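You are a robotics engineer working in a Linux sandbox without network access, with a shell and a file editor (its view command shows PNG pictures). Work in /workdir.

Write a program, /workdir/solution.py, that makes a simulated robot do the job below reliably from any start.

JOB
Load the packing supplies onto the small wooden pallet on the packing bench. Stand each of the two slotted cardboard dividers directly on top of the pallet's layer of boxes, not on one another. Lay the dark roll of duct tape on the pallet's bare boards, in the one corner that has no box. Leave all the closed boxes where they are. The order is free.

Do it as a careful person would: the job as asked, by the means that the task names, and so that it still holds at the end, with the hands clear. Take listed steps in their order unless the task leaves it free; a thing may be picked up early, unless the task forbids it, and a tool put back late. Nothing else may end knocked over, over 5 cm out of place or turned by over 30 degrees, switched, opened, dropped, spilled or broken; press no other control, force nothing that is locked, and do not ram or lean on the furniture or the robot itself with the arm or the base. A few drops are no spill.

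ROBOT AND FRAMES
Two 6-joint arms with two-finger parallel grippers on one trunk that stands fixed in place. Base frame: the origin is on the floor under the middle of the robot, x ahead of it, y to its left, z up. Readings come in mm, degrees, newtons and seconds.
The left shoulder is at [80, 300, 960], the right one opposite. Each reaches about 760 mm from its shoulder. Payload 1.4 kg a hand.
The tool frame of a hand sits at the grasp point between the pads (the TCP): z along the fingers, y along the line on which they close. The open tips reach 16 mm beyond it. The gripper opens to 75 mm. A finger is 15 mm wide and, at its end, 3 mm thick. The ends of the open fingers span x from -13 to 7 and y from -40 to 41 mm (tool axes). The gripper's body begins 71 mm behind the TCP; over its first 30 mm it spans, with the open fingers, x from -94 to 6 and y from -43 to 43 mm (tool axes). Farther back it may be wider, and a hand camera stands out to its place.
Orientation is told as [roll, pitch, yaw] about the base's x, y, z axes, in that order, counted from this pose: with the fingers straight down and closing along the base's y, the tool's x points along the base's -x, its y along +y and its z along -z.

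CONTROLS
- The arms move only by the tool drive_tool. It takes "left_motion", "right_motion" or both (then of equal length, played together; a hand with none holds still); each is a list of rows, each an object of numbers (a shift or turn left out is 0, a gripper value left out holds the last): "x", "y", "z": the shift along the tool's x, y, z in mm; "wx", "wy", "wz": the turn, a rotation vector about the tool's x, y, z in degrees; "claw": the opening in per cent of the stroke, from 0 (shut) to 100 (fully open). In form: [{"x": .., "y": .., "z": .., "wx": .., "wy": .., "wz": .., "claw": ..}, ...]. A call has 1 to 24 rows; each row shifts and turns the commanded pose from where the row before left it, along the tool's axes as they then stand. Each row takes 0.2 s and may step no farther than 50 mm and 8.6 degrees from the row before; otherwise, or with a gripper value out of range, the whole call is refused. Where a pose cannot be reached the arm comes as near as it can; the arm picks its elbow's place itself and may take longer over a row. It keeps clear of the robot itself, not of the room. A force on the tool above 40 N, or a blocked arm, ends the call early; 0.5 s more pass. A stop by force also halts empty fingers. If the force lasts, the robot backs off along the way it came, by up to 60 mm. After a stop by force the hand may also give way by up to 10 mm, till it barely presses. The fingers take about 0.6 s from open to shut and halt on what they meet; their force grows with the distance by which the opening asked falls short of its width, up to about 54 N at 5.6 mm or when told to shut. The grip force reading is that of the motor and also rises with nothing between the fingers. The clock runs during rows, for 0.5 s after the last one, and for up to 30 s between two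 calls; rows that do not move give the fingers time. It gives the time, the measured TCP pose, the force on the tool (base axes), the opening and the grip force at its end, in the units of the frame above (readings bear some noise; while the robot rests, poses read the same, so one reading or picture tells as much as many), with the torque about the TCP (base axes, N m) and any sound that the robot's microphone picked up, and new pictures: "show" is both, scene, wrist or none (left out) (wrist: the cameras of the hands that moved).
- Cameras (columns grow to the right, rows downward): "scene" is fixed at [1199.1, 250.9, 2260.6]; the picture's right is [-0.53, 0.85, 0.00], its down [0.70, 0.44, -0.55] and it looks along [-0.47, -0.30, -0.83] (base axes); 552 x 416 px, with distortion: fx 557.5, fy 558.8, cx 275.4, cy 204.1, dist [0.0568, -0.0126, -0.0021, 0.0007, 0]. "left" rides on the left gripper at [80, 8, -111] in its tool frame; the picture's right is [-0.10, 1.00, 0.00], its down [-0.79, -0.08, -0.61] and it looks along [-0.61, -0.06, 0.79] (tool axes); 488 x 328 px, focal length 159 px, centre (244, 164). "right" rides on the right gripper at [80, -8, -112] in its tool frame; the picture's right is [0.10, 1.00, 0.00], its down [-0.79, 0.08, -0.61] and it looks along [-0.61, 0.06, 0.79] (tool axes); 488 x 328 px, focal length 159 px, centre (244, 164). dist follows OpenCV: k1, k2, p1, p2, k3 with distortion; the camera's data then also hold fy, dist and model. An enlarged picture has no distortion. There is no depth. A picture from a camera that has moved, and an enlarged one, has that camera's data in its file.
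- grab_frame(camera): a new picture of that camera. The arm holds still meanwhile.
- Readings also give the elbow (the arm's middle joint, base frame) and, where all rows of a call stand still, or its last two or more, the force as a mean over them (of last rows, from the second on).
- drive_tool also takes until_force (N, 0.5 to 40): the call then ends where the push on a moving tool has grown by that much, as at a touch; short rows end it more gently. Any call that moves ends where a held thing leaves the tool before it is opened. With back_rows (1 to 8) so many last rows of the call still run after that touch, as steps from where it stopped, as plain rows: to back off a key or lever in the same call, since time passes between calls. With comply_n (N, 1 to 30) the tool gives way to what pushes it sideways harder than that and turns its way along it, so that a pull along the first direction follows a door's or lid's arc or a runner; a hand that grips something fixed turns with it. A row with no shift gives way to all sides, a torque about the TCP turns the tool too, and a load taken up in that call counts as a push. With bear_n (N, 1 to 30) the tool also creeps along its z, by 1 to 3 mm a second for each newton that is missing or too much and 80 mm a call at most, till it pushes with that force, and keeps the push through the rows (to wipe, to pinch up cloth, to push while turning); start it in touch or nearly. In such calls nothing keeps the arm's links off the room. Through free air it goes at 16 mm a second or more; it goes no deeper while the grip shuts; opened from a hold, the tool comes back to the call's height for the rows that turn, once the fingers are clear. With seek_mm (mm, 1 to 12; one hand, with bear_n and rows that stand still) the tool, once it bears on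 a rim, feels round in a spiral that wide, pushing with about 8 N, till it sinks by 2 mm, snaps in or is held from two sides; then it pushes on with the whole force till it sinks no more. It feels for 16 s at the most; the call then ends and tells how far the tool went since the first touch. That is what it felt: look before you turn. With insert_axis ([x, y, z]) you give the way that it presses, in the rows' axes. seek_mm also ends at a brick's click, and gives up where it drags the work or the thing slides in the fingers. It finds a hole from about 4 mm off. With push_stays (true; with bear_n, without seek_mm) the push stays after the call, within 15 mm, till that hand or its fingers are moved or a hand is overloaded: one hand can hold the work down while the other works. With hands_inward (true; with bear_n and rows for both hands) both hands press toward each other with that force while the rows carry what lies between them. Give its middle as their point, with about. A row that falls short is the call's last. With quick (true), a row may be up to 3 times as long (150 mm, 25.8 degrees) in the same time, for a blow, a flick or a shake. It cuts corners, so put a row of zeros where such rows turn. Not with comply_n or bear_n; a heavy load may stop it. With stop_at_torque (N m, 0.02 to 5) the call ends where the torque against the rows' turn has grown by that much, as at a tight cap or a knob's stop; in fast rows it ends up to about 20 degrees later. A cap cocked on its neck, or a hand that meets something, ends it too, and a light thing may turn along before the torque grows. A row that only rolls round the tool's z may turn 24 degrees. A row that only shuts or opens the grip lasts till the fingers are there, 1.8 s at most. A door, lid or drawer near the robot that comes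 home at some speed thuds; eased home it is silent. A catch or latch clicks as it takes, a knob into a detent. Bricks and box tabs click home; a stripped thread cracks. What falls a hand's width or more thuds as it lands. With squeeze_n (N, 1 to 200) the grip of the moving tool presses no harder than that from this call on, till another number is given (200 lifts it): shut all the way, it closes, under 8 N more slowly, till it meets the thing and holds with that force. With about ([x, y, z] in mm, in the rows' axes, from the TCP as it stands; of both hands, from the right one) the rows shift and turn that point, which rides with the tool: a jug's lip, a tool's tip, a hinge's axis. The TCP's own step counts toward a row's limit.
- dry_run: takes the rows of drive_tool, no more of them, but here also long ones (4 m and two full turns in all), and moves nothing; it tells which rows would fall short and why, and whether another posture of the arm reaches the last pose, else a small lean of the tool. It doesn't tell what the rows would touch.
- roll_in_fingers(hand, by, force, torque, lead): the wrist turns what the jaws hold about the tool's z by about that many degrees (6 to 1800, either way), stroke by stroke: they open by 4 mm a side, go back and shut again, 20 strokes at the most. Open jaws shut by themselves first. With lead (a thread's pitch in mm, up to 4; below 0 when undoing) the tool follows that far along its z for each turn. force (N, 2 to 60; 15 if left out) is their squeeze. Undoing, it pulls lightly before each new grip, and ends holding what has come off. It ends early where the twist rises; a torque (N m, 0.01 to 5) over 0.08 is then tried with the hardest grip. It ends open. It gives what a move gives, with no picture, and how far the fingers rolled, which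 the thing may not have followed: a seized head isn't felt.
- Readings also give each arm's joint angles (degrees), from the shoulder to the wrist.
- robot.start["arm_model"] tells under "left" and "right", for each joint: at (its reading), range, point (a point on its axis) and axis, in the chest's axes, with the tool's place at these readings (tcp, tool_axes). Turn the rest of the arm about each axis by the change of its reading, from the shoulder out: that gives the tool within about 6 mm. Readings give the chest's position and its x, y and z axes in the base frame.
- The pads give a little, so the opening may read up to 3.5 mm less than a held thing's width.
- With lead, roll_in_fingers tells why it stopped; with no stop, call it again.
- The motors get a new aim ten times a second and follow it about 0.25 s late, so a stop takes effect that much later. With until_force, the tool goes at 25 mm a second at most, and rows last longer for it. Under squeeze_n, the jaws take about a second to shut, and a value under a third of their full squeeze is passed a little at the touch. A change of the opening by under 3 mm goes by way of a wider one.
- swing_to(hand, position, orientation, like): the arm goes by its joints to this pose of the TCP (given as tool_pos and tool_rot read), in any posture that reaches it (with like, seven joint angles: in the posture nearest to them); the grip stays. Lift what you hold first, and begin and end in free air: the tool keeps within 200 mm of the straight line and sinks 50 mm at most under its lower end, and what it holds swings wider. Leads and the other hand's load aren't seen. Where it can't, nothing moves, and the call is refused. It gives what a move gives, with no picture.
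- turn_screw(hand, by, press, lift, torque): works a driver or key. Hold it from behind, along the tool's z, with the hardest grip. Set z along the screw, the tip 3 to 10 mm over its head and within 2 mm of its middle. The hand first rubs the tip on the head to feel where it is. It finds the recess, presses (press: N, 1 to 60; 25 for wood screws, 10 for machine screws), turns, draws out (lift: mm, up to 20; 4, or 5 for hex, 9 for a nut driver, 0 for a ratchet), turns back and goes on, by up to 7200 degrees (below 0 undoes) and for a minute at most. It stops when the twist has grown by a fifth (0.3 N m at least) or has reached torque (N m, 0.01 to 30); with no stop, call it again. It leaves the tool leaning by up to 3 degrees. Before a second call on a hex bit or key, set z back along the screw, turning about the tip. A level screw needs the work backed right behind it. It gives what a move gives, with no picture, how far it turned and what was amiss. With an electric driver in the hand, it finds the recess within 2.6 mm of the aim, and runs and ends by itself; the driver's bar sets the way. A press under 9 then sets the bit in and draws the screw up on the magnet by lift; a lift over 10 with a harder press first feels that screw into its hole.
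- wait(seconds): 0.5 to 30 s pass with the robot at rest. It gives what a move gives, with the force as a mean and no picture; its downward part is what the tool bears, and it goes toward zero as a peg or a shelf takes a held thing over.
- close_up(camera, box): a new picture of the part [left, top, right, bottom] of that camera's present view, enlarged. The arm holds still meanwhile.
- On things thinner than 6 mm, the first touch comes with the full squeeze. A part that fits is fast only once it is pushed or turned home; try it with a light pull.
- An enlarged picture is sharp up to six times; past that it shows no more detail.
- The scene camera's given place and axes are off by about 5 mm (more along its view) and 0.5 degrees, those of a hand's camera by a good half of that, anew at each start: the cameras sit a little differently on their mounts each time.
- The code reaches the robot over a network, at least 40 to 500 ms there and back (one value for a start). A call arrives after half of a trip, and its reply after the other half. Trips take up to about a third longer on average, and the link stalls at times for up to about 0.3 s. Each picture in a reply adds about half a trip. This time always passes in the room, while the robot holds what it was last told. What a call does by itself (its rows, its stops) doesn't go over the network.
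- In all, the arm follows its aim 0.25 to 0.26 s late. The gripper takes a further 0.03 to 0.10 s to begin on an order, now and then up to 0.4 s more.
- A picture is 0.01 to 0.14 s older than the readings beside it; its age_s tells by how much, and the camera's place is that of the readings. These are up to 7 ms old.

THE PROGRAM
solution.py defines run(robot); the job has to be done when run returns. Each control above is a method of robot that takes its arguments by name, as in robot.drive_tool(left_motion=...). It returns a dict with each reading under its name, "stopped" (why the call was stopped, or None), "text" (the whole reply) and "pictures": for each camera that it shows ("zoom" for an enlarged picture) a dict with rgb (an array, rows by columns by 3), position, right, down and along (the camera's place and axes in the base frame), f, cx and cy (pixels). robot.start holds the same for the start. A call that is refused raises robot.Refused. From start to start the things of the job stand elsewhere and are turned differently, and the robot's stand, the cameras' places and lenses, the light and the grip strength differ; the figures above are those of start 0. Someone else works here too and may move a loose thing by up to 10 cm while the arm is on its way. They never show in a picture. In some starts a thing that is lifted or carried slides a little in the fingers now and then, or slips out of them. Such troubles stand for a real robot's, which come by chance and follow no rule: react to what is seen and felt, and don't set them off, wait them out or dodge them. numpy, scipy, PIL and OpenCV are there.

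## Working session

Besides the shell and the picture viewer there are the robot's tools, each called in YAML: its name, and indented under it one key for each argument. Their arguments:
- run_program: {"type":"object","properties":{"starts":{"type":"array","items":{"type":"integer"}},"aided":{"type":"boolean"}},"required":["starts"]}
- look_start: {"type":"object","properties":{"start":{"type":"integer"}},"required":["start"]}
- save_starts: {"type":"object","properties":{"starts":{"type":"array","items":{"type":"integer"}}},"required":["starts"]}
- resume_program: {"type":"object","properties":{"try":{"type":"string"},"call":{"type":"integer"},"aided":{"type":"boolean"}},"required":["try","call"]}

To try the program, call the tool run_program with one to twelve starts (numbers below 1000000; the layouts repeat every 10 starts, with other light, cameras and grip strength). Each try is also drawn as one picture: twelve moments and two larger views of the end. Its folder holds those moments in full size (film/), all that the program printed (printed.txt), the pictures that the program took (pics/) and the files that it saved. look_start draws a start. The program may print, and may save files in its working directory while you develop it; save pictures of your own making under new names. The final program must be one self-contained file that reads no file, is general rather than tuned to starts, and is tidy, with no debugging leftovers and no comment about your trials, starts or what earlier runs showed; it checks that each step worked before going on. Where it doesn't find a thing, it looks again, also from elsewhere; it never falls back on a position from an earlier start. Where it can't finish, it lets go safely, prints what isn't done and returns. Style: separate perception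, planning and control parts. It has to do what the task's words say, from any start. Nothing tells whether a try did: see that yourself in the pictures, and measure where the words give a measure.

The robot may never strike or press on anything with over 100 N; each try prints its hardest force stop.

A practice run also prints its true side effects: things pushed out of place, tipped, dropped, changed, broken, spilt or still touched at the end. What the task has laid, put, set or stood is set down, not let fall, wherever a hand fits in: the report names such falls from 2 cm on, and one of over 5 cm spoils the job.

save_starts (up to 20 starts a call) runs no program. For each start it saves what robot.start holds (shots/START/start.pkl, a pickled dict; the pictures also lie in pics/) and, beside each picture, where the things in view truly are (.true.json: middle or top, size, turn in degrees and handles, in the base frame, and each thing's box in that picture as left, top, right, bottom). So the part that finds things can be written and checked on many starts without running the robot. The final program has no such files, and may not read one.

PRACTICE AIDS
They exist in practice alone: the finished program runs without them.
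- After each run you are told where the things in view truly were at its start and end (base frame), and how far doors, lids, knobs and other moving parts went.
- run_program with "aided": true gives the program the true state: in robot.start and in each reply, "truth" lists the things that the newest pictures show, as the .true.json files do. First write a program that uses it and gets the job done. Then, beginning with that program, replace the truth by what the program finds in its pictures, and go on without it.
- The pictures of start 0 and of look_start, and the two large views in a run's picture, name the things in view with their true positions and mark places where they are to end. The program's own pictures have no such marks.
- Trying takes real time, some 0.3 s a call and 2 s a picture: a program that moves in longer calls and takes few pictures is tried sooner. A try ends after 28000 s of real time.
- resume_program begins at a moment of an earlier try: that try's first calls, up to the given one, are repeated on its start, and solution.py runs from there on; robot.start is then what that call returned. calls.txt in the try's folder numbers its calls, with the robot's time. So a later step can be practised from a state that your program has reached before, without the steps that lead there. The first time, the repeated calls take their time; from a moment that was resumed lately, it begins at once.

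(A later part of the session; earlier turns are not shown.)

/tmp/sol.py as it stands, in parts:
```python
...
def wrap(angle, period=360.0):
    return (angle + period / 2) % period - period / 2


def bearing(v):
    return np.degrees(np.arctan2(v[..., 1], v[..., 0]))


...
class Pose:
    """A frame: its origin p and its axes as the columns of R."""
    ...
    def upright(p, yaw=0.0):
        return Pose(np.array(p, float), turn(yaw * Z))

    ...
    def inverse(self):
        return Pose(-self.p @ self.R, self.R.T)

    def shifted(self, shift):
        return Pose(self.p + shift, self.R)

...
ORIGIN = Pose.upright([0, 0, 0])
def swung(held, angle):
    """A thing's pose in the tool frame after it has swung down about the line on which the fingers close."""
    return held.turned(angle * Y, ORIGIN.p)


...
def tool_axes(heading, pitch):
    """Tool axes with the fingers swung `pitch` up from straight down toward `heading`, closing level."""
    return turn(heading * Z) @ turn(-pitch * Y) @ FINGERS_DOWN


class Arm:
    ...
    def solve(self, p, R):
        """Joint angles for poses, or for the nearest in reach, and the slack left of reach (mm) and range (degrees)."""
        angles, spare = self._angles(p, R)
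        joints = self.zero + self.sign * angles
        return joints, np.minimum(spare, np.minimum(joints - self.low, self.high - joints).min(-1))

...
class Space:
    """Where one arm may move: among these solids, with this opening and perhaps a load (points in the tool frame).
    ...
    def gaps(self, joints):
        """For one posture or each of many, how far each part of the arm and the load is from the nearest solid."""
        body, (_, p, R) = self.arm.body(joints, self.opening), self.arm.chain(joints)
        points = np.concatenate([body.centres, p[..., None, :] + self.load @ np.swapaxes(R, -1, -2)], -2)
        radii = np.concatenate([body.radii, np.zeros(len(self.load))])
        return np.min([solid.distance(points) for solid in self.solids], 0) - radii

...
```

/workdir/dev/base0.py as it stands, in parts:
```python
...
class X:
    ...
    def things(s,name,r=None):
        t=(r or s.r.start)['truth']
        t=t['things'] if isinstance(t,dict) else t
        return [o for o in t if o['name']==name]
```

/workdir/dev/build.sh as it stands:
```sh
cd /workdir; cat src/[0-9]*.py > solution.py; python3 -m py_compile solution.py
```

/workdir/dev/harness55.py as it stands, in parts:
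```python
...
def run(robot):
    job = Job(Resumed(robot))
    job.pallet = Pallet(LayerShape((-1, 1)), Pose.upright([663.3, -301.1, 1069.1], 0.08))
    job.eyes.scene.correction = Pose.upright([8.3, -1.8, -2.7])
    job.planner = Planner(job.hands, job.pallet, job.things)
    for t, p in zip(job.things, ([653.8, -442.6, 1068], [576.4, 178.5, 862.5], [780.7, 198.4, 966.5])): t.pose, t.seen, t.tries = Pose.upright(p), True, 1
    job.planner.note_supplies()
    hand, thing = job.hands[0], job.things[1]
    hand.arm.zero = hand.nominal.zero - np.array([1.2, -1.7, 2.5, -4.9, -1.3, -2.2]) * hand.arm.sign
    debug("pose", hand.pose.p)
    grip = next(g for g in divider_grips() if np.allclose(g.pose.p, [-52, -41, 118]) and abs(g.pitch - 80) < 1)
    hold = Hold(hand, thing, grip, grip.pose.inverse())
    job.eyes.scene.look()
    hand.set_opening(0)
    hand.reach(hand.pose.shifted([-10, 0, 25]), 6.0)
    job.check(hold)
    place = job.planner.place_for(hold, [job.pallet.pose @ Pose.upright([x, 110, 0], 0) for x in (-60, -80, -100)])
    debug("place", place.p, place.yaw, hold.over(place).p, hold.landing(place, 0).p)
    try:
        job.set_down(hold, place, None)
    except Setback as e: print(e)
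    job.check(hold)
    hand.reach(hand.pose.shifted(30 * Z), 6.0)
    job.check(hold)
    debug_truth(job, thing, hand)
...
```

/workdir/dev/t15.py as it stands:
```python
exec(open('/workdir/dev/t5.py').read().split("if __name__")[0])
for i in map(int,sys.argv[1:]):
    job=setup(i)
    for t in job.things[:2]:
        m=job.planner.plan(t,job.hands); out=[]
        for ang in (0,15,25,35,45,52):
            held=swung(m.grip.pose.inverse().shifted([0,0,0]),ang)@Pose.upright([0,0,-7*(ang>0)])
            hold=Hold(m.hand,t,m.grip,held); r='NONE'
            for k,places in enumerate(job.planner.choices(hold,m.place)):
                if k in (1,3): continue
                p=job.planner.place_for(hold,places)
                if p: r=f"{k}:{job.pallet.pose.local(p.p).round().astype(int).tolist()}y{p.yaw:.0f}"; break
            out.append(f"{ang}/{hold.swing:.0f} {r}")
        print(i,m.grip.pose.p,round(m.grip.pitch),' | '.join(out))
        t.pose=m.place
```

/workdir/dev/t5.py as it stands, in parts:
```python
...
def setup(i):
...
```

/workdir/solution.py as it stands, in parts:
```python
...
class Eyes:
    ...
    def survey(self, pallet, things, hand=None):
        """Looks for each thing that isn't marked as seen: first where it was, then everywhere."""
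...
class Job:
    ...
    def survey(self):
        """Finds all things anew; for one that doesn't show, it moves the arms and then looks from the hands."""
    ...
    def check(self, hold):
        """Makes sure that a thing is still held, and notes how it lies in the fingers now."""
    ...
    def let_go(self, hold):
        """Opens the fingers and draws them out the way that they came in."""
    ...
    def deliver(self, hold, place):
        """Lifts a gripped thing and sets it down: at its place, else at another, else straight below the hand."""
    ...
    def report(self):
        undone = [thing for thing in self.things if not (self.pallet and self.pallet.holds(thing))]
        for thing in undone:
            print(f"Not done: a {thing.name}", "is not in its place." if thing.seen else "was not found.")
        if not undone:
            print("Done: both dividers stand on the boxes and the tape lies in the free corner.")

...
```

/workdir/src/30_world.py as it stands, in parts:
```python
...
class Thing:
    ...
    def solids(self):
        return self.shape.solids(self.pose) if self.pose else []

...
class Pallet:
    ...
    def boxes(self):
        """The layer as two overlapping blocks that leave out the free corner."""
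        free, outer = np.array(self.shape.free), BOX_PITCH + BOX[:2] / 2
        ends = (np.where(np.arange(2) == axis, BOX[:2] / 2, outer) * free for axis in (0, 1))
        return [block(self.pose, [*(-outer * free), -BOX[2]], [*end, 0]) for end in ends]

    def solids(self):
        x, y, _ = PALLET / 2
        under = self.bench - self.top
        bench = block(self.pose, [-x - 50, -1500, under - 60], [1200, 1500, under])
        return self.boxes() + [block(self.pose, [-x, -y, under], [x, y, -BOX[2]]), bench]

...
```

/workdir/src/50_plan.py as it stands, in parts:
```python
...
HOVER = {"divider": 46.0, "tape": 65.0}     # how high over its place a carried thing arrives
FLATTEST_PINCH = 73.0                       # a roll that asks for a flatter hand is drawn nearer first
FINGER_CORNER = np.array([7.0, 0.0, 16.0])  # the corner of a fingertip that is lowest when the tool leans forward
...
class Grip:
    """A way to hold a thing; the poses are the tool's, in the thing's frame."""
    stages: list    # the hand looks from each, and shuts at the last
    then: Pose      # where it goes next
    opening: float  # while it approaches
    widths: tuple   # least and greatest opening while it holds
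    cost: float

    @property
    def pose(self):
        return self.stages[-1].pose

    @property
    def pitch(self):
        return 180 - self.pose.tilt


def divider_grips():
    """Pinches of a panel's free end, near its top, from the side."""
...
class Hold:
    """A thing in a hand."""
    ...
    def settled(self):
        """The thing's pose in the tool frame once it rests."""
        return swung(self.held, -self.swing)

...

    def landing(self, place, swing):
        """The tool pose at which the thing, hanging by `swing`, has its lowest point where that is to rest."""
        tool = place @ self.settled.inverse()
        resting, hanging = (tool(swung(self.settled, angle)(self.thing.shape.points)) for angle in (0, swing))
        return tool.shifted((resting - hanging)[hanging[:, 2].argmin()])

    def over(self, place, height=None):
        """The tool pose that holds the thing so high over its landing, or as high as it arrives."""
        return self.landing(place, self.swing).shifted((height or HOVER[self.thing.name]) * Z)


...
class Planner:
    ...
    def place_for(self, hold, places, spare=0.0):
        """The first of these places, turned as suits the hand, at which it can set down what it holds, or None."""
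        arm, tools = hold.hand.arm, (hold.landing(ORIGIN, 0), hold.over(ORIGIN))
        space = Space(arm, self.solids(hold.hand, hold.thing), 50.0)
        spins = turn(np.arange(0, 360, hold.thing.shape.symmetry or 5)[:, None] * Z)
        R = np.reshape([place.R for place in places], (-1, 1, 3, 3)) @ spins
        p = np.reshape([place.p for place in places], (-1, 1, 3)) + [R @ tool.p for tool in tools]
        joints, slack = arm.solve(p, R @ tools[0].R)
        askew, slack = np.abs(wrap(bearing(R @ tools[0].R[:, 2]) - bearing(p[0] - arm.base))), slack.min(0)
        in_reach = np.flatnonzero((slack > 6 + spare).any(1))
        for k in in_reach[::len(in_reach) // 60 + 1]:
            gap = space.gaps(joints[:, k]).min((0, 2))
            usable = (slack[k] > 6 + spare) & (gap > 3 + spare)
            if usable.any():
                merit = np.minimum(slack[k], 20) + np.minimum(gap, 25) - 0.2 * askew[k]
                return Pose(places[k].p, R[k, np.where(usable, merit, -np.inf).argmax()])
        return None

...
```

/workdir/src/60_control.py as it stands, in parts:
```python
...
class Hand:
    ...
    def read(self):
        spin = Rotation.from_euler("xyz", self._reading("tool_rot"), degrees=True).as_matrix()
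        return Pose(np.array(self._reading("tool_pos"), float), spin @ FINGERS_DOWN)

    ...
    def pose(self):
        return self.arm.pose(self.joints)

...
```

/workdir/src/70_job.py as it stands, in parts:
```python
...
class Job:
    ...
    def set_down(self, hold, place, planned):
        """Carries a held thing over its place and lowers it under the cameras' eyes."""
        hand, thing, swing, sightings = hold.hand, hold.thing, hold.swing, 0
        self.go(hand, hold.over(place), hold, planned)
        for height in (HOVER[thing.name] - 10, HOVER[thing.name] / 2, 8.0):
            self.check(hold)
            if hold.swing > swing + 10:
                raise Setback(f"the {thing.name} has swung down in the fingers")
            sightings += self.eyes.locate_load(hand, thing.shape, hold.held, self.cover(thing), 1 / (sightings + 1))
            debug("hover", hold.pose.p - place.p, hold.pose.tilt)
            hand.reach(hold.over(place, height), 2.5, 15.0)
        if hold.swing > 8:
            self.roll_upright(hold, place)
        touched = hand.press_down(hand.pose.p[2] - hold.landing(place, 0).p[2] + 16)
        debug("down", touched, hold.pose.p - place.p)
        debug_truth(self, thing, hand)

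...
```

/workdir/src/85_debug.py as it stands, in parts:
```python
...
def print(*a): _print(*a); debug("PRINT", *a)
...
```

```bash
cd /workdir && cat > dev/t16.py <<'E'
exec(open('/workdir/dev/t5.py').read().split("if __name__")[0])
job=setup(55)
job.pallet.pose=Pose.upright([663.3, -301.1, 1069.1], 0.08)
for t, p in zip(job.things, ([653.8, -442.6, 1068], [576.4, 178.5, 862.5], [780.7, 198.4, 966.5])): t.pose=Pose.upright(p)
hand, thing = job.hands[0], job.things[1]
hand.arm.zero = hand.nominal.zero - np.array([1.2, -1.7, 2.5, -4.9, -1.3, -2.2]) * hand.arm.sign
grip = next(g for g in divider_grips() if np.allclose(g.pose.p, [-52, -41, 118]) and abs(g.pitch - 80) < 1)
held=Pose(np.array([-51.5,-41.2,129.7]),tool_axes(0,138.35)).inverse()
hold=Hold(hand,thing,grip,held); print(hold.swing, hold.settled.inverse().p, 180-hold.settled.inverse().tilt, grip.pose.tilt)
space=Space(hand.arm,job.planner.solids(hand,thing),50.)
for x in (0,-40,-60,-100,-140):
    place=job.pallet.pose@Pose.upright([x,110,0])
    for T in (hold.landing(place,0),hold.over(place,1),hold.over(place)):
        q,sl=hand.arm.solve(T.p,T.R); print(x,T.p,q,sl.round(1),space.gaps(q).min().round(1))
print(hand.arm.low,hand.arm.high)
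E
python3 dev/t16.py
```

```text
50.35 [-51.5 -41.2 129.7] 87.99999999999999 100.00000000000001
0 [ 611.7 -232.4 1198.8] [ 8.7 12.3 83.5  0.3 98.5  2.6] 79.5 38.5
0 [ 759.9 -232.2 1255.7] [ 6.  48.8 21.3 26.  95.8  2.5] -51.0 34.7
0 [ 759.9 -232.2 1300.7] [ 6.  45.4 21.3 29.4 95.8  2.5] -79.7 47.8
-40 [ 571.7 -232.4 1198.8] [ 9.8  3.6 93.2 -0.6 99.6  2.6] 78.4 39.0
-40 [ 719.9 -232.2 1255.7] [ 6.6 46.2 21.3 28.6 96.4  2.5] -20.3 47.3
-40 [ 719.9 -232.2 1300.7] [ 6.6 42.8 21.3 32.1 96.4  2.5] -50.6 63.4
-60 [ 551.7 -232.5 1198.8] [ 10.4  -0.6  97.4  -0.6 100.2   2.6] 77.6 44.9
-60 [ 699.9 -232.2 1255.7] [ 6.9 44.8 21.3 30.1 96.7  2.5] -5.4 56.1
-60 [ 699.9 -232.2 1300.7] [ 6.9 41.3 21.3 33.5 96.7  2.5] -36.5 68.8
-100 [ 511.7 -232.5 1198.8] [ 12.   -9.1 104.8   0.4 101.8   2.7] 70.2 70.4
-100 [ 659.9 -232.3 1255.7] [ 7.6 29.  47.3 19.8 97.4  2.5] 23.3 62.0
-100 [ 659.9 -232.3 1300.7] [ 7.6 38.2 21.3 36.6 97.4  2.5] -9.5 70.5
-140 [ 471.7 -232.6 1198.8] [ 14.  -17.5 110.9   2.7 103.8   2.7] 64.1 78.0
-140 [ 619.9 -232.4 1255.7] [ 8.5 17.8 63.3 15.1 98.3  2.5] 50.3 70.0
-140 [ 619.9 -232.4 1300.7] [ 8.5 25.  41.3 29.8 98.3  2.5] 15.7 76.6
[-148.  -88.    2.  -88.    2. -118.] [173. 118. 175.  88. 178. 118.]
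```

```bash
cd /workdir && python3 - <<'E'
p='src/50_plan.py'; s=open(p).read()
old=s[s.index("    @property\n    def swing(self):"):s.index("    @property\n    def settled")]
new='''    @property
    def swing(self):
        """How far the thing has to turn back in the fingers as it lands.

        The hand makes up for a small swing, but it can't end pointing upward: its camera would be on the boxes.
        """
        return max(min(self.grip.pose.tilt, 92) - self.held.inverse().tilt, 0)

'''
s=s.replace(old,new)
old=s[s.index("    def landing(self"):s.index("    def over(self")]
new='''    def landing(self, place, swing):
        """The tool pose at which the thing, still swung so far, has its lowest point where that is to rest."""
        tool = place @ self.settled.inverse() @ swung(ORIGIN, -0.6 * max(swing - SMALL_SWING, 0))
        points = self.thing.shape.points
        hanging = tool(swung(self.settled, swing)(points))
        return tool.shifted((place(points) - hanging)[hanging[:, 2].argmin()])

'''
s=s.replace(old,new)
s=s.replace('''FLATTEST_PINCH = 73.0 ''','''SMALL_SWING = 8.0                           # a thing that hangs no more than this needn't be led upright
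FLATTEST_PINCH = 73.0 ''')
old=s[s.index("        joints, slack = arm.solve(p, R @ tools[0].R)"):s.index("        in_reach =")]
new='''        joints, slack = arm.solve(p, np.array([R @ tool.R for tool in tools]))
        askew, slack = np.abs(wrap(bearing(R @ tools[0].R[:, 2]) - bearing(p[0] - arm.base))), slack.min(0)
'''
s=s.replace(old,new)
open(p,'w').write(s)
p='src/70_job.py'; s=open(p).read()
s=s.replace("if hold.swing > 8:","if hold.swing > SMALL_SWING:")
open(p,'w').write(s)
E
python3 dev/t16.py; python3 dev/t15.py 0 1 4 5
```

```text
50.35 [-51.5 -41.2 129.7] 87.99999999999999 100.00000000000001
0 [ 611.7 -232.4 1198.8] [ 8.7 12.3 83.5  0.3 98.5  2.6] 79.5 38.5
0 [ 678.8 -232.3 1244. ] [  7.3  27.3  77.9 -34.7  96.5  -1.2] 53.3 42.3
0 [ 678.8 -232.3 1289. ] [  7.3  27.9  66.7 -24.2  96.5  -1.2] 57.4 69.8
-40 [ 571.7 -232.4 1198.8] [ 9.8  3.6 93.2 -0.6 99.6  2.6] 78.4 39.0
-40 [ 638.8 -232.3 1244. ] [  8.2  18.3  90.2 -38.1  97.2  -1.5] 49.9 42.3
-40 [ 638.8 -232.3 1289. ] [  8.2  18.3  80.1 -27.9  97.2  -1.5] 60.1 78.7
-60 [ 551.7 -232.5 1198.8] [ 10.4  -0.6  97.4  -0.6 100.2   2.6] 77.6 44.9
-60 [ 618.8 -232.4 1244. ] [  8.6  14.   95.7 -39.3  97.6  -1.7] 48.7 42.3
-60 [ 618.8 -232.4 1289. ] [  8.6  13.8  85.8 -29.1  97.6  -1.7] 58.9 79.7
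-100 [ 511.7 -232.5 1198.8] [ 12.   -9.1 104.8   0.4 101.8   2.7] 70.2 70.4
-100 [ 578.8 -232.4 1244. ] [  9.7   5.6 105.4 -40.7  98.6  -2.1] 47.3 42.3
-100 [ 578.8 -232.4 1289. ] [  9.7   5.1  95.7 -30.4  98.6  -2.1] 57.6 80.8
-140 [ 471.7 -232.6 1198.8] [ 14.  -17.5 110.9   2.7 103.8   2.7] 64.1 78.0
-140 [ 538.8 -232.5 1244. ] [ 11.1  -2.9 113.9 -40.7  99.9  -2.7] 47.3 42.3
-140 [ 538.8 -232.5 1289. ] [ 11.1  -3.4 104.1 -30.4  99.9  -2.7] 57.6 80.7
[-148.  -88.    2.  -88.    2. -118.] [173. 118. 175.  88. 178. 118.]
0 [-29. -41. 120.] 85 0/0 0:[0, -140, 0]y0 | 15/12 0:[0, -140, 0]y0 | 25/22 0:[0, -140, 0]y0 | 35/32 0:[0, -140, 0]y0 | 45/42 0:[0, -140, 0]y0 | 52/49 0:[0, -140, 0]y0
0 [-29. -41. 120.] 80 0/0 0:[60, 110, 0]y15 | 15/7 0:[60, 110, 0]y15 | 25/17 0:[60, 110, 0]y15 | 35/27 0:[60, 110, 0]y15 | 45/37 0:[60, 110, 0]y15 | 52/44 0:[60, 110, 0]y15
1 [-40. -41. 118.] 95 0/0 0:[0, -140, 0]y0 | 15/15 0:[0, -140, 0]y0 | 25/25 0:[0, -140, 0]y0 | 35/35 0:[0, -140, 0]y0 | 45/45 0:[0, -140, 0]y0 | 52/52 0:[0, -140, 0]y0
1 [-29. -41. 120.] 80 0/0 0:[60, 110, 0]y15 | 15/7 0:[60, 110, 0]y15 | 25/17 0:[60, 110, 0]y15 | 35/27 0:[60, 110, 0]y15 | 45/37 0:[60, 110, 0]y15 | 52/44 0:[60, 110, 0]y15
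4 [-29. -41. 120.] 80 0/0 0:[0, -140, 0]y0 | 15/7 0:[0, -140, 0]y0 | 25/17 0:[0, -140, 0]y0 | 35/27 0:[0, -140, 0]y0 | 45/37 0:[0, -140, 0]y0 | 52/44 0:[0, -140, 0]y0
4 [-29. -41. 120.] 75 0/0 0:[60, 110, 0]y15 | 15/2 0:[60, 110, 0]y15 | 25/12 0:[60, 110, 0]y15 | 35/22 0:[60, 110, 0]y15 | 45/32 0:[60, 110, 0]y15 | 52/39 0:[60, 110, 0]y15
5 [-29. -41. 120.] 95 0/0 0:[0, -140, 0]y0 | 15/15 0:[0, -140, 0]y0 | 25/25 0:[0, -140, 0]y0 | 35/35 0:[0, -140, 0]y0 | 45/45 0:[0, -140, 0]y0 | 52/52 0:[0, -140, 0]y0
5 [-29. -41. 120.] 90 0/0 0:[60, 110, 0]y15 | 15/15 2:[40, 150, 0]y0 | 25/25 2:[40, 150, 0]y0 | 35/35 2:[40, 150, 0]y0 | 45/45 2:[40, 150, 0]y0 | 52/52 2:[40, 150, 0]y0
```

```bash
cd /workdir && python3 - <<'E'
s=open('dev/harness55.py').read()
a=s.index("    job.check(hold)"); b=s.index("''')",a)
s=s[:a]+'''    place = job.pallet.pose @ Pose.upright([60, 110, 0], 15)
    hand.reach0 = hand.reach
    first = [1]
    def reach(*a):
        if first: first.pop(); return
        hand.reach0(*a)
    hand.reach = reach
    try:
        job.deliver(hold, place)
    finally:
        job.let_go(hold)
    job.survey()
    job.report()
'''+s[b:]
open('dev/harness55.py','w').write(s)
E
sh dev/build.sh && python3 dev/harness55.py >> solution.py && python3 -m py_compile solution.py
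```

```text
(no output)
```

resume_program:
  try: "015_start55"
  call: 136
  aided: true

```text
start 55: the program ran to its end; ended at 487 s after 199 calls; force stops 0; side effects: none; picture: runs/020_start55/film.png
truly, at the start (base frame, mm): small cardboard divider middle [570.0, 180.0, 1085.0], turned -90.0 degrees; pallet stack top [660.0, -300.0, 1070.0], turned -90.0 degrees; small cardboard divider middle [570.0, 179.0, 935.0], turned -90.0 degrees; duct tape middle [776.0, 200.0, 994.0], turned -90.0 degrees; free pallet corner top [525.0, -100.0, 960.0], turned -90.0 degrees; cardboard box middle [526.0, -300.0, 1015.0], turned -90.0 degrees; cardboard box middle [526.0, -498.0, 1015.0], turned -90.0 degrees; small wooden pallet middle [660.0, -300.0, 910.0], turned -90.0 degrees; cardboard box middle [660.0, -300.0, 1015.0], turned -91.0 degrees; cardboard box middle [780.0, 180.0, 915.0], turned -90.0 degrees; cardboard box middle [660.0, -498.0, 1015.0], turned -90.0 degrees; cardboard box middle [660.0, -102.0, 1015.0], turned -90.0 degrees
truly, at the end (base frame, mm): small cardboard divider middle [647.0, -440.0, 1145.0], turned -89.0 degrees; pallet stack top [659.0, -309.0, 1070.0], turned -89.0 degrees; small cardboard divider middle [563.0, 153.0, 935.0], turned -91.0 degrees; duct tape middle [776.0, 200.0, 994.0], turned -90.0 degrees; free pallet corner top [525.0, -100.0, 960.0], turned -90.0 degrees; cardboard box middle [526.0, -498.0, 1015.0], turned -90.0 degrees
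Setback: the right hand was stopped: stopped in row 2 (right hand): the arm was blocked; the commanded pose is now the measured one.
Setback: the right hand was stopped: stopped in row 1 (right hand): the arm was blocked; the commanded pose is now the measured one.
Not done: a divider is not in its place.
Not done: a tape is not in its place.
```

```bash
cd /workdir && cut -c1-200 runs/020_start55/debug.txt | grep -v "^[0-9]* learn" | head -90; cut -c1-215 runs/020_start55/moves.txt | head -70
```

```text
0 pose [ 669.7 -225.1 1244.8]
238 sight 0 divider <[ 724.3 -178.4 1149.6] yaw 4.5 tilt 7.0 s 0.19 n 34> moved [ -8.1   4.  -10.3] tcp in thing [-51.  -39.1 125.4]
238 sight 1 divider <[ 701.7 -183.5 1148.5] yaw 3.6 tilt 3.1 s 0.34 n 26> moved [ 4.2 -2.2  4.1] tcp in thing [-47.5 -41.1 115.9]
238 sight 2 divider <[ 598.5 -182.4 1145. ] yaw 3.2 tilt 49.6 s 0.74 n 20> moved [-61.1  -1.6   5. ] tcp in thing [-52.2 -40.4 129.1]
238 sight 3 divider <[ 598.5 -180.  1146.9] yaw 2.9 tilt 50.3 s 0.89 n 18> moved [-23.6   0.9   0.2] tcp in thing [-52.1 -41.1 128. ]
238 held 0.70 50.28 [-52.1 -41.1 128. ] pitch 138.75 swing 50.75
238 sight 4 divider <[ 597.6 -180.1 1145.5] yaw 2.9 tilt 50.0 s 0.93 n 17> moved [-1.  -0.1 -1.5] tcp in thing [-51.9 -41.4 129.8]
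238 held 0.70 49.97 [-51.9 -41.4 129.8] pitch 138.46 swing 50.46
238 sight 5 divider <[ 597.7 -179.7 1145.3] yaw 3.0 tilt 49.8 s 0.93 n 16> moved [ 0.1  0.4 -0.2] tcp in thing [-51.7 -41.1 130.2]
238 held 0.70 49.78 [-51.7 -41.1 130.2] pitch 138.25 swing 50.25
238 new way False
238 route right [ 693. -191. 1282.] [ 719. -202. 1290.]
258 sight 6 divider <[ 709.4 -163.6 1144.2] yaw 0.0 tilt 25.2 s 0.91 n 17> moved [-0.6 -0.5 -0.4] tcp in thing [-51.7 -41.1 130.7]
258 held 0.70 25.23 [-51.7 -41.1 130.7] pitch 138.38 swing 50.38
258 measure 7 divider <[ 703.9 -172.7 1141.2] yaw -0.9 tilt 26.1 s 0.82 n 48> moved [-5.5 -9.1 -3. ]
258 hover [  2.3 -11.1  73. ] 26.34
263 sight 8 divider <[ 702.2 -161.4 1140.3] yaw 2.3 tilt 26.9 s 0.96 n 16> moved [ 0.1  0.2 -0. ] tcp in thing [-51.6 -41.1 130.5]
263 held 0.70 26.95 [-51.6 -41.1 130.5] pitch 138.39 swing 50.39
263 measure 9 divider <[ 701.1 -163.3 1139.1] yaw 2.3 tilt 26.7 s 0.83 n 47> moved [-1.2 -1.9 -1.2]
263 hover [-1.2 -1.1 71. ] 26.91
268 sight 10 divider <[ 711.  -161.8 1123.2] yaw 0.3 tilt 24.7 s 0.91 n 16> moved [ 0.4  0.2 -1. ] tcp in thing [-51.8 -41.1 131.2]
268 held 0.70 24.68 [-51.8 -41.1 131.2] pitch 138.16 swing 50.16
268 measure 11 divider <[ 710.2 -163.9 1123.6] yaw 0.2 tilt 24.7 s 0.82 n 48> moved [-0.8 -2.1  0.4]
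268 hover [ 7.7 -1.4 54.2] 24.70
282 roll 44.92 [ 7.2  0.1 -3.1]
282 TRUE ([647.0, -440.0, 1145.0], -89.0, 0) ([736.0, -158.0, 1172.0], -91.0, 26)
286 roll 39.68 [-1.1 -2.4  1.5]
286 TRUE ([647.0, -440.0, 1145.0], -89.0, 0) ([716.0, -160.0, 1174.0], -89.0, 30)
294 roll 34.44 [-3.3 -1.4  5.8]
294 TRUE ([647.0, -440.0, 1145.0], -89.0, 0) ([704.0, -160.0, 1175.0], -88.0, 32)
297 PRINT Setback: the right hand was stopped: stopped in row 2 (right hand): the arm was blocked; the commanded pose is now the measured one.
297 TRUE ([647.0, -440.0, 1145.0], -89.0, 0) ([703.0, -158.0, 1176.0], -90.0, 32)
297 sight 12 divider <[ 667.8 -160.6 1107.1] yaw -0.9 tilt 33.1 s 0.97 n 17> moved [ 6.3 -0.3 -2.9] tcp in thing [-52.2 -41.3 129. ]
297 held 0.70 33.08 [-52.2 -41.3 129. ] pitch 135.61 swing 47.61
297 new way False
297 route right [ 715. -202. 1287.]
302 sight 13 divider <[ 707.7 -155.6 1131.6] yaw 0.4 tilt 26.5 s 0.92 n 17> moved [ 0.  -0.6 -0.6] tcp in thing [-52.4 -41.1 129.5]
302 held 0.70 26.47 [-52.4 -41.1 129.5] pitch 135.64 swing 47.64
302 measure 14 divider <[ 706.3 -153.8 1129.6] yaw 0.8 tilt 26.0 s 0.82 n 47> moved [-1.5  1.7 -2. ]
302 hover [ 3.8  7.5 61.4] 26.30
307 sight 15 divider <[ 711.4 -159.  1137.3] yaw -1.9 tilt 24.6 s 0.92 n 17> moved [-0.2 -0.1 -0.1] tcp in thing [-52.  -41.1 129.6]
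307 held 0.70 24.60 [-52.  -41.1 129.6] pitch 135.62 swing 47.62
307 measure 16 divider <[ 711.3 -161.3 1137. ] yaw -2.0 tilt 24.2 s 0.82 n 48> moved [-0.  -2.3 -0.3]
307 hover [ 8.4  1.  68.3] 24.48
313 sight 17 divider <[ 717.1 -161.2 1124.6] yaw -1.2 tilt 21.5 s 0.95 n 17> moved [ 0.1  0.7 -1.4] tcp in thing [-51.7 -41.2 130.9]
313 held 0.70 21.46 [-51.7 -41.2 130.9] pitch 135.21 swing 47.21
313 measure 18 divider <[ 718.5 -163.6 1125.7] yaw -1.4 tilt 21.5 s 0.85 n 48> moved [ 1.3 -2.4  1.1]
313 hover [14.4 -1.  55.8] 21.45
327 roll 41.69 [ 5.  -1.4 -3.6]
327 TRUE ([647.0, -440.0, 1145.0], -89.0, 0) ([734.0, -158.0, 1171.0], -90.0, 23)
336 roll 36.16 [-1.7 -1.5  2.8]
336 TRUE ([647.0, -440.0, 1145.0], -89.0, 0) ([712.0, -160.0, 1174.0], -89.0, 30)
344 PRINT Setback: the right hand was stopped: stopped in row 1 (right hand): the arm was blocked; the commanded pose is now the measured one.
344 TRUE ([647.0, -440.0, 1145.0], -89.0, 0) ([703.0, -161.0, 1175.0], -89.0, 31)
344 sight 19 divider <[ 668.1 -164.  1104.2] yaw 1.2 tilt 32.0 s 0.95 n 16> moved [ 7.3 -0.4 -4.3] tcp in thing [-52.5 -41.4 129.4]
344 held 0.70 32.00 [-52.5 -41.4 129.4] pitch 132.04 swing 44.04
344 new way False
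344 route right [ 625.  -45. 1283.] [ 572.   88. 1268.] [ 558.  127. 1100.] [ 565.  108. 1076.]
360 sight 20 divider <[550.7 145.5 922.6] yaw -0.3 tilt 26.0 s 0.87 n 17> moved [-8.2 -0.6 -4.3] tcp in thing [-53.5 -41.4 133.5]
360 held 0.70 26.03 [-53.5 -41.4 133.5] pitch 134.97 swing 46.97
360 measure 21 divider <[548.5 154.4 924.5] yaw -0.0 tilt 25.3 s 0.80 n 52> moved [-2.2  8.8  1.9]
360 hover [-10.3   4.6  65.4] 25.52
372 sight 22 divider <[563.9 143.7 917.2] yaw 0.7 tilt 23.0 s 0.89 n 16> moved [-0.3 -0.4 -1.1] tcp in thing [-53.2 -41.1 134.5]
372 held 0.70 22.97 [-53.2 -41.1 134.5] pitch 134.69 swing 46.69
372 measure 23 divider <[562.4 146.8 917.5] yaw 0.6 tilt 23.0 s 0.82 n 55> moved [-1.5  3.1  0.3]
372 hover [ 5.3 -3.7 58.2] 23.00
383 sight 24 divider <[562.8 144.9 903.7] yaw 1.1 tilt 22.9 s 0.91 n 16> moved [-0.1  0.3 -0.2] tcp in thing [-53.2 -41.3 134.5]
383 held 0.70 22.86 [-53.2 -41.3 134.5] pitch 134.69 swing 46.69
383 measure 25 divider <[562.4 146.3 904. ] yaw 1.0 tilt 22.9 s 0.80 n 54> moved [-0.3  1.4  0.3]
383 hover [ 4.9 -3.5 44.7] 22.87
408 roll 41.23 [-0.9 -0.1  3.4]
408 TRUE ([647.0, -440.0, 1145.0], -89.0, 0) ([590.0, 149.0, 961.0], -91.0, 23)
416 roll 35.77 [ 0.8 -1.4  4.4]
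416 TRUE ([647.0, -440.0, 1145.0], -89.0, 0) ([587.0, 149.0, 960.0], -91.0, 22)
424 roll 30.30 [-0.1 -1.5  5.2]
424 TRUE ([647.0, -440.0, 1145.0], -89.0, 0) ([583.0, 149.0, 958.0], -90.0, 19)
432 roll 24.84 [-1.1  0.5  0.7]
432 TRUE ([647.0, -440.0, 1145.0], -89.0, 0) ([580.0, 152.0, 953.0], -90.0, 15)
440 roll 19.38 [-0.8  2.5  2.9]
440 TRUE ([647.0, -440.0, 1145.0], -89.0, 0) ([579.0, 153.0, 953.0], -92.0, 14)
448 roll 13.92 [-3.  -0.6  0. ]
448 TRUE ([647.0, -440.0, 1145.0], -89.0, 0) ([573.0, 152.0, 948.0], -90.0, 10)
455 roll 8.46 [ 2.  -2.9  3.7]
455 TRUE ([647.0, -440.0, 1145.0], -89.0, 0) ([573.0, 151.0, 948.0], -90.0, 10)
460 roll 3.00 [ 0.  -0.9  1.8]
460 TRUE ([647.0, -440.0, 1145.0], -89.0, 0) ([565.0, 153.0, 941.0], -91.0, 4)
466 down True [-108.8    1.2   11.6]
466 TRUE ([647.0, -440.0, 1145.0], -89.0, 0) ([565.0, 152.0, 940.0], -91.0, 4)
473 new way False
473 route right [ 428.   70. 1025.] [ 410.  -80. 1119.] [ 259. -537. 1240.]
233.9 right n1 true [ 669.6 -225.1 1244.6] aim [ 669.7 -225.1 1244.8] op 0.7 ff 53.9 F [-0.3, -0.2, -0.9] q [6.98, 30.12, 48.68, 17.03, 94.15, 6.37] lead [0.03, -0.03, 0.1, -0.16, 0.13, 0.1]  []
235.0 right n1 true [ 665.8 -223.5 1245.9] aim [ 667.1 -223.3 1251.3] op 0.7 ff 53.6 F [2.8, 0.3, 1.4] q [7.25, 31.02, 44.95, 21.78, 94.32, 6.14] lead [0.01, 0.17, -0.41, -0.94, 0.1, 0.23]  []
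236.5 right n2 true [ 661.9 -227.8 1256.1] aim [ 662.  -226.3 1269.2] op 0.7 ff 54.2 F [-9.7, 0.5, -8.0] q [7.08, 31.91, 40.52, 25.66, 94.79, 5.35] lead [-0.07, -0.2, -0.45, -1.8, -0.43, 1.27]  []
237.8 right n2 true [ 663.1 -228.1 1266.7] aim [ 664.7 -221.  1276.9] op 0.7 ff 54.5 F [-4.8, -0.8, -3.6] q [7.97, 31.85, 40.54, 23.21, 98.21, 5.26] lead [0.4, 0.06, -0.07, -2.45, -0.43, 1.69]  []
256.1 right n3 true [ 695.  -193.9 1274.8] aim [ 696.6 -184.7 1281.7] op 0.7 ff 54.6 F [5.8, 1.1, 4.3] q [11.47, 35.92, 45.11, 2.04, 100.7, 0.73] lead [0.62, 0.85, -0.94, -1.98, -0.21, 1.35]  []
257.5 right n2 true [ 718.7 -202.8 1284.8] aim [ 720.2 -196.4 1291.7] op 0.7 ff 53.8 F [-8.0, -0.5, -2.4] q [9.88, 40.75, 47.27, -17.42, 98.23, -2.57] lead [0.44, 1.45, -2.23, -1.16, 0.11, 1.51]  []
262.6 right n2 true [ 716.9 -201.7 1280.3] aim [ 716.  -194.  1289.9] op 0.7 ff 53.9 F [1.0, 0.1, 0.3] q [9.97, 40.71, 47.3, -16.65, 96.28, -0.46] lead [0.47, 0.8, -1.86, -0.7, -0.3, 1.76]  []
268.1 right n4 true [ 719.  -201.9 1264.6] aim [ 720.7 -192.3 1270.4] op 0.7 ff 53.8 F [-0.4, -0.7, 2.2] q [10.61, 40.79, 52.74, -24.33, 98.42, -2.09] lead [0.81, 1.54, -2.35, -0.88, 0.59, 1.62]  []
273.4 right n2 true [ 720.  -201.8 1253.2] aim [ 718.9 -192.8 1264.1] op 0.7 ff 54.4 F [2.9, 1.0, 0.9] q [11.41, 40.89, 52.61, -21.7, 101.58, -2.03] lead [0.75, 0.74, -2.1, -0.37, 0.34, 1.78]  []
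274.5 right n1 true [ 720.  -201.1 1250.3] aim [ 719.  -192.8 1261.1] op 0.7 ff 54.0 F [-1.9, -0.5, -0.5] q [11.5, 40.79, 53.16, -21.84, 101.68, -2.03] lead [0.66, 0.7, -1.73, -1.01, 0.25, 1.78]  []
275.8 right n1 true [ 720.4 -201.  1247.5] aim [ 719.1 -192.8 1258.1] op 0.7 ff 54.3 F [1.4, -0.4, 1.0] q [11.51, 40.78, 53.73, -22.3, 101.68, -2.05] lead [0.66, 0.58, -1.4, -1.32, 0.25, 1.8]  []
276.9 right n1 true [ 721.1 -201.4 1241.9] aim [ 719.1 -192.8 1255.1] op 0.7 ff 54.2 F [-2.9, -0.3, 0.5] q [11.45, 40.71, 54.85, -23.04, 101.63, -2.02] lead [0.71, 0.54, -1.64, -1.34, 0.3, 1.78]  []
278.0 right n1 true [ 720.8 -202.  1241.4] aim [ 719.2 -192.8 1252.1] op 0.7 ff 53.5 F [8.9, 2.3, 4.0] q [11.41, 40.63, 55.65, -24.38, 101.68, -2.05] lead [0.75, 0.51, -1.59, -0.76, 0.24, 1.8]  []
279.1 right n1 true [ 720.7 -201.6 1240.5] aim [ 719.3 -192.7 1249.2] op 0.7 ff 53.6 F [4.5, 1.1, 2.3] q [11.46, 40.62, 56.06, -24.99, 101.72, -2.06] lead [0.7, 0.43, -1.18, -0.89, 0.21, 1.81]  []
280.4 right n1 true [ 720.1 -202.5 1239.8] aim [ 719.4 -192.7 1246.2] op 0.7 ff 54.0 F [8.2, 2.2, 4.1] q [11.4, 40.45, 56.97, -26.22, 101.75, -2.06] lead [0.77, 0.53, -1.27, -0.39, 0.18, 1.81]  []
281.5 right n1 true [ 719.8 -202.1 1238.8] aim [ 719.4 -192.7 1243.2] op 0.7 ff 54.3 F [3.5, 0.3, 2.2] q [11.45, 40.44, 57.59, -27.24, 101.8, -2.06] lead [0.71, 0.48, -1.11, -0.09, 0.13, 1.81]  []
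283.4 right n2 true [ 714.1 -205.5 1239.3] aim [ 711.7 -196.1 1245.2] op 0.7 ff 54.2 F [5.8, 1.4, 1.6] q [11.15, 38.42, 59.46, -25.68, 101.55, -1.24] lead [0.56, -0.26, -0.89, 1.13, -0.63, 1.83]  []
284.8 right n2 true [ 704.4 -204.4 1241.1] aim [ 703.8 -193.2 1241. ] op 0.7 ff 53.8 F [1.2, 1.3, -1.1] q [11.03, 35.43, 61.51, -22.23, 100.12, -0.69] lead [0.59, 0.13, -1.05, 1.9, -1.0, 1.9]  []
286.1 right n2 true [ 705.2 -204.6 1240.6] aim [ 707.1 -192.4 1231.9] op 0.7 ff 54.2 F [6.1, 1.1, 1.7] q [10.73, 35.5, 61.28, -21.81, 99.18, -0.26] lead [0.48, 0.56, -1.14, 2.99, -1.62, 1.91]  []
288.0 right n2 true [ 698.8 -204.3 1242.2] aim [ 698.1 -188.  1228.7] op 0.7 ff 54.2 F [3.7, -1.4, 1.9] q [10.92, 33.89, 60.83, -17.06, 99.54, 0.29] lead [1.16, 0.18, -0.23, 3.23, -0.69, 1.41]  []
289.6 right n3 true [ 698.7 -203.3 1242. ] aim [ 700.4 -185.2 1215.8] op 0.7 ff 54.1 F [0.4, -1.1, 1.0] q [10.98, 33.9, 60.39, -16.16, 99.38, 0.18] lead [1.07, 0.74, -0.19, 4.73, -1.36, 1.76]  []
290.9 right n2 true [ 698.4 -203.3 1241.9] aim [ 700.4 -186.5 1209.2] op 0.7 ff 53.7 F [2.9, 0.1, 1.3] q [10.95, 33.82, 60.25, -15.63, 99.26, 0.2] lead [0.86, 0.83, -0.45, 6.55, -1.63, 2.11]  []
292.1 right n1 true [ 698.3 -203.4 1241.9] aim [ 699.8 -187.  1204. ] op 0.7 ff 54.0 F [3.1, 0.5, 1.6] q [10.72, 33.76, 59.76, -14.44, 98.45, 0.45] lead [0.87, 0.81, -0.1, 7.09, -1.47, 2.21]  []
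293.1 right n1 true [ 698.1 -203.2 1241.9] aim [ 698.9 -185.1 1203.3] op 0.7 ff 54.1 F [3.6, 0.1, 2.0] q [10.71, 33.76, 59.25, -13.4, 98.35, 0.59] lead [0.94, 0.76, 0.01, 7.19, -1.79, 2.34]  []
294.4 right n1 true [ 696.9 -203.5 1241.9] aim [ 698.7 -186.2 1202.4] op 0.7 ff 54.0 F [8.5, 0.2, 3.3] q [10.58, 33.43, 59.34, -12.73, 97.94, 0.75] lead [0.84, 1.09, -0.48, 7.56, -1.82, 2.49]  []
296.8 right n2 true [ 693.7 -202.2 1247.2] aim [ 693.7 -202.2 1247.2] op 0.7 ff 53.9 F [0.8, 0.0, 0.4] q [11.69, 33.23, 58.89, -12.65, 101.36, -0.2] lead [0.0, 0.0, 0.0, 0.0, 0.0, 0.0] stopped in row 2 (right hand):
301.6 right n2 true [ 718.9 -194.7 1271.4] aim [ 720.4 -199.7 1280.5] op 0.7 ff 53.3 F [-9.9, -1.2, -3.8] q [11.35, 41.89, 45.18, -13.53, 98.92, -1.54] lead [-0.51, 0.74, -0.82, -2.51, -0.29, -0.05]  []
306.8 right n2 true [ 716.4 -201.  1276.7] aim [ 715.3 -202.9 1287.7] op 0.7 ff 54.0 F [2.3, 0.6, 0.9] q [11.5, 41.85, 45.49, -15.76, 102.03, -2.21] lead [-0.06, 0.43, -0.73, -2.39, 0.25, -0.27]  []
312.0 right n2 true [ 719.3 -202.7 1252.7] aim [ 711.7 -207.3 1278.9] op 0.7 ff 54.1 F [6.4, 1.5, 0.8] q [10.68, 40.76, 52.43, -20.98, 99.29, -1.76] lead [-0.35, -0.97, -0.79, -2.08, -0.28, 0.4]  []
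313.3 right n2 true [ 715.8 -203.8 1265.3] aim [ 710.5 -203.9 1283.7] op 0.7 ff 53.5 F [10.6, 1.2, 3.8] q [11.12, 40.77, 52.47, -24.26, 101.07, -2.41] lead [0.08, -0.28, -0.85, -2.01, -0.07, -0.15]  []
318.9 right n3 true [ 714.4 -203.5 1252.9] aim [ 709.  -205.6 1270.2] op 0.7 ff 53.9 F [13.3, 3.1, 2.9] q [10.85, 39.34, 55.82, -24.09, 99.61, -1.95] lead [-0.26, -0.81, -0.47, -1.01, -0.54, 0.57]  []
320.0 right n1 true [ 715.3 -203.3 1248.7] aim [ 709.1 -205.6 1267.2] op 0.7 ff 54.0 F [0.3, 0.8, -0.8] q [10.85, 39.41, 56.19, -24.02, 99.63, -1.97] lead [-0.27, -0.97, 0.0, -1.82, -0.56, 0.59]  []
321.1 right n1 true [ 715.6 -203.  1244.1] aim [ 709.1 -205.6 1264.2] op 0.7 ff 53.8 F [7.5, 1.8, 1.5] q [10.85, 39.3, 56.94, -24.15, 99.54, -1.95] lead [-0.26, -0.95, 0.08, -2.43, -0.47, 0.56]  []
322.2 right n1 true [ 714.9 -203.2 1241.9] aim [ 709.2 -205.6 1261.2] op 0.7 ff 53.9 F [6.1, 1.5, 1.6] q [10.87, 39.07, 57.93, -25.02, 99.65, -1.96] lead [-0.28, -0.79, -0.11, -2.29, -0.58, 0.58]  []
323.3 right n1 true [ 715.1 -203.3 1238.5] aim [ 709.3 -205.5 1258.2] op 0.7 ff 54.2 F [6.2, 1.1, 0.2] q [10.82, 39.02, 58.66, -25.6, 99.51, -1.94] lead [-0.23, -0.81, -0.07, -2.43, -0.44, 0.55]  []
324.5 right n1 true [ 714.  -203.3 1237.2] aim [ 709.3 -205.5 1255.2] op 0.7 ff 54.4 F [7.5, 2.4, 1.3] q [10.88, 38.79, 59.8, -27.02, 99.65, -1.98] lead [-0.29, -0.63, -0.44, -1.73, -0.58, 0.59]  []
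325.6 right n1 true [ 714.3 -203.2 1236.6] aim [ 709.4 -205.5 1252.2] op 0.7 ff 54.2 F [5.5, 1.5, 2.6] q [10.88, 38.92, 60.04, -27.68, 99.65, -1.98] lead [-0.29, -0.79, 0.06, -1.77, -0.58, 0.59]  []
326.7 right n1 true [ 713.6 -203.6 1236.2] aim [ 709.5 -205.5 1249.2] op 0.7 ff 54.0 F [7.3, 2.2, 2.6] q [10.82, 38.76, 60.74, -28.63, 99.49, -1.93] lead [-0.24, -0.67, 0.09, -1.52, -0.42, 0.55]  []
328.6 right n2 true [ 706.5 -202.2 1238.6] aim [ 702.7 -202.2 1248.6] op 0.7 ff 54.3 F [3.4, 0.8, -1.3] q [11.08, 36.57, 61.23, -24.33, 99.84, -0.93] lead [0.05, -0.73, -0.2, -0.09, -0.03, 0.23]  []
329.9 right n2 true [ 700.5 -203.2 1240.5] aim [ 697.4 -201.6 1248. ] op 0.7 ff 54.1 F [0.6, -0.7, -1.3] q [11.1, 34.78, 60.1, -17.73, 99.94, -0.4] lead [0.23, -0.51, -0.36, 0.24, 0.21, 0.26]  []
331.5 right n3 true [ 701.3 -205.4 1239.1] aim [ 701.8 -203.4 1232.4] op 0.7 ff 53.9 F [1.7, -0.2, -0.5] q [10.8, 34.83, 59.99, -17.32, 99.69, -0.02] lead [-0.03, -0.01, -0.03, 1.7, -0.71, 0.33]  []
332.8 right n2 true [ 700.6 -203.3 1239.2] aim [ 701.5 -197.6 1226.4] op 0.7 ff 53.9 F [4.8, 0.9, 0.7] q [10.93, 34.71, 60.09, -17.21, 99.41, -0.09] lead [0.28, 0.17, -0.23, 3.09, -0.81, -0.12]  []
334.1 right n2 true [ 700.9 -204.1 1239.2] aim [ 701.8 -200.2 1220.5] op 0.7 ff 53.8 F [2.5, 0.7, 1.4] q [10.86, 34.77, 59.57, -16.33, 99.46, 0.06] lead [-0.04, -0.02, 0.38, 3.76, -1.38, 0.25]  []
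335.2 right n1 true [ 700.6 -203.3 1239.2] aim [ 701.4 -196.5 1216.8] op 0.7 ff 53.9 F [1.0, -0.1, -0.4] q [10.85, 34.73, 59.26, -15.57, 99.14, 0.08] lead [0.18, 0.09, 0.29, 4.53, -1.52, 0.09]  []
336.4 right n1 true [ 700.4 -203.7 1239.6] aim [ 701.3 -197.4 1213.6] op 0.7 ff 54.2 F [0.6, -0.5, 0.1] q [10.74, 34.67, 58.66, -14.28, 98.85, 0.31] lead [0.1, 0.1, 0.58, 4.77, -1.63, 0.22]  []
338.2 right n2 true [ 696.2 -202.9 1239.7] aim [ 697.1 -195.1 1207.9] op 0.7 ff 54.0 F [0.6, -1.6, -0.4] q [12.2, 34.48, 57.29, -11.22, 103.97, -0.21] lead [0.54, 0.23, 1.55, 3.9, -0.73, -0.92]  []
339.6 right n2 true [ 695.5 -202.6 1239.9] aim [ 696.3 -197.6 1201.4] op 0.7 ff 53.8 F [4.9, 0.7, 1.1] q [12.04, 34.26, 57.13, -10.31, 103.22, -0.09] lead [0.17, 0.27, 1.31, 5.88, -1.17, -0.52]  []
340.9 right n2 true [ 694.2 -203.  1239.9] aim [ 694.8 -197.7 1194.9] op 0.7 ff 53.9 F [9.5, 2.0, 4.8] q [11.74, 33.86, 57.04, -9.08, 102.14, 0.12] lead [0.14, 0.44, 1.24, 7.13, -1.3, -0.26]  []
342.0 right n1 true [ 693.6 -203.7 1239.9] aim [ 693.3 -197.5 1194.5] op 0.7 ff 53.5 F [7.9, 1.4, 4.0] q [11.13, 33.52, 56.92, -7.86, 100.07, 0.78] lead [0.22, 0.39, 1.28, 7.24, -1.35, -0.16]  []
343.6 right n1 true [ 692.7 -205.8 1245.3] aim [ 692.7 -205.8 1245.3] op 0.7 ff 54.5 F [0.5, -0.2, 0.0] q [10.56, 33.24, 56.5, -7.52, 98.63, 1.33] lead [0.0, 0.0, 0.0, 0.0, 0.0, 0.0] stopped in row 1 (right hand): t
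354.3 right n8 true [ 626.8  -39.9 1259.7] aim [ 621.   -43.  1286.4] op 0.7 ff 54.4 F [6.8, 4.1, 1.6] q [29.11, 30.57, 58.7, -8.89, 106.04, -4.37] lead [0.21, -0.72, -1.03, -2.61, 0.58, -0.7]  []
356.5 right n6 true [ 567.7   88.1 1270.2] aim [ 570.2   88.2 1278.1] op 0.7 ff 54.3 F [-2.6, -3.6, -1.8] q [44.66, 38.03, 52.33, -19.3, 117.08, -9.24] lead [0.01, 1.46, -1.6, -2.9, 0.54, -0.9]  []
358.8 right n7 true [ 553.   125.4 1096.9] aim [ 558.2  127.7 1099.7] op 0.7 ff 54.5 F [-1.5, -3.0, 2.3] q [50.04, 49.14, 74.23, -54.66, 126.4, -12.87] lead [-0.08, 2.46, -3.08, -1.97, 0.37, -1.39]  []
360.2 right n2 true [ 561.2  106.2 1067. ] aim [ 567.4  109.7 1077. ] op 0.7 ff 54.9 F [1.5, 0.7, 0.1] q [50.4, 55.46, 70.7, -61.24, 135.89, -19.69] lead [-0.21, 2.58, -4.72, -1.42, -0.16, -1.25]  []
365.6 right n3 true [ 565.4  106.9 1064.3] aim [ 573.7  106.8 1074.8] op 0.7 ff 54.3 F [-1.1, -0.5, 1.0] q [49.06, 55.58, 71.72, -61.81, 133.74, -18.85] lead [-0.71, 1.76, -3.57, -0.98, -0.95, -0.49]  []
366.9 right n1 true [ 567.1  105.3 1067.1] aim [ 575.5  105.2 1076.7] op 0.7 ff 54.1 F [0.7, 1.9, -0.3] q [48.44, 55.5, 72.84, -64.15, 131.36, -18.69] lead [-0.73, 1.9, -3.62, -1.02, -1.0, -0.58]  []
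368.2 right n2 true [ 568.5  105.7 1064.4] aim [ 575.3  110.  1067.2] op 0.7 ff 53.9 F [-1.1, -2.3, -0.9] q [48.9, 57.18, 69.97, -63.53, 134.0, -20.5] lead [-0.2, 2.68, -4.51, 0.05, -0.15, -1.0]  []
369.4 right n1 true [ 568.1  106.1 1062.1] aim [ 575.8  105.9 1070.9] op 0.7 ff 54.2 F [-1.1, -2.1, 0.6] q [48.71, 57.35, 70.97, -65.11, 132.52, -20.79] lead [-0.65, 1.81, -3.5, -0.92, -0.81, -0.59]  []
370.5 right n1 true [ 568.3  107.3 1061.9] aim [ 574.4  110.2 1071.4] op 0.7 ff 54.5 F [-4.6, -6.1, 1.9] q [49.04, 57.33, 69.74, -62.77, 134.24, -20.47] lead [-0.26, 1.98, -4.28, -0.19, -0.2, -0.54]  []
371.6 right n1 true [ 568.2  105.4 1062.9] aim [ 575.9  105.3 1071.5] op 0.7 ff 53.4 F [3.3, 4.5, 0.0] q [48.7, 57.29, 70.94, -65.13, 132.7, -20.76] lead [-0.63, 2.02, -3.7, -1.12, -0.81, -0.98]  []
377.0 right n3 true [ 567.5  107.8 1053.9] aim [ 577.2  106.5 1057.1] op 0.7 ff 53.9 F [0.6, 1.0, 0.6] q [48.68, 57.32, 71.76, -64.19, 132.8, -19.08] lead [-0.78, 1.98, -3.4, -0.11, -0.38, -0.36]  []
378.2 right n1 true [ 568.6  105.7 1050. ] aim [ 577.2  105.2 1059.3] op 0.7 ff 53.8 F [1.2, 1.4, -0.2] q [48.27, 57.28, 73.06, -65.31, 131.56, -18.94] lead [-0.71, 2.02, -3.8, -1.15, -0.73, -0.57]  []
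379.5 right n2 true [ 569.4  104.8 1046.3] aim [ 576.3  109.5 1051.6] op 0.7 ff 53.7 F [-3.3, -5.5, 0.7] q [48.65, 58.41, 71.05, -64.45, 134.25, -19.74] lead [-0.16, 2.82, -4.98, -0.34, -0.15, -1.37]  []
380.8 right n2 true [ 568.   103.1 1051.2] aim [ 575.3  105.5 1057.8] op 0.7 ff 53.9 F [5.0, 6.1, -1.7] q [48.35, 58.45, 72.29, -68.18, 132.07, -21.16] lead [-0.5, 2.08, -3.74, -0.6, -1.05, -0.61]  []
382.2 right n2 true [ 567.8  107.5 1049.4] aim [ 574.5  112.3 1055. ] op 0.7 ff 53.6 F [-6.5, -9.4, 1.9] q [48.91, 58.57, 70.59, -64.9, 134.0, -20.4] lead [-0.2, 2.31, -4.51, 0.38, -0.2, -0.35]  []
383.3 right n1 true [ 566.9  106.5 1049.3] aim [ 576.   106.8 1055.9] op 0.7 ff 54.1 F [1.3, 1.4, 0.8] q [48.65, 58.59, 71.95, -67.42, 132.36, -20.63] lead [-0.73, 2.1, -3.85, -0.41, -0.92, -0.65]  []
389.1 right n4 true [ 567.7  106.  1040. ] aim [ 578.   106.4 1038.3] op 0.7 ff 53.4 F [1.6, 1.9, 0.8] q [48.42, 58.57, 73.12, -66.89, 132.28, -18.63] lead [-0.69, 2.12, -3.67, 1.42, -0.12, -0.26]  []
390.2 right n1 true [ 567.9  105.6 1039. ] aim [ 577.9  106.2 1037.5] op 0.7 ff 53.6 F [1.3, 1.9, -0.1] q [48.15, 58.63, 73.96, -68.2, 130.9, -18.5] lead [-0.73, 2.06, -3.34, 1.01, -0.61, -0.48]  []
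391.5 right n2 true [ 568.1  107.7 1039.3] aim [ 577.   110.8 1029. ] op 0.7 ff 53.9 F [-6.3, -9.2, 3.4] q [48.79, 59.83, 70.98, -66.8, 133.73, -19.86] lead [-0.31, 3.13, -4.24, 1.69, 0.45, -1.15]  []
392.9 right n2 true [ 568.5  104.6 1038.7] aim [ 578.5  104.9 1032.7] op 0.7 ff 54.0 F [2.2, 2.7, 0.7] q [48.49, 59.91, 71.84, -68.57, 133.02, -20.22] lead [-0.67, 2.35, -3.35, 1.33, -0.27, -0.89]  []
```

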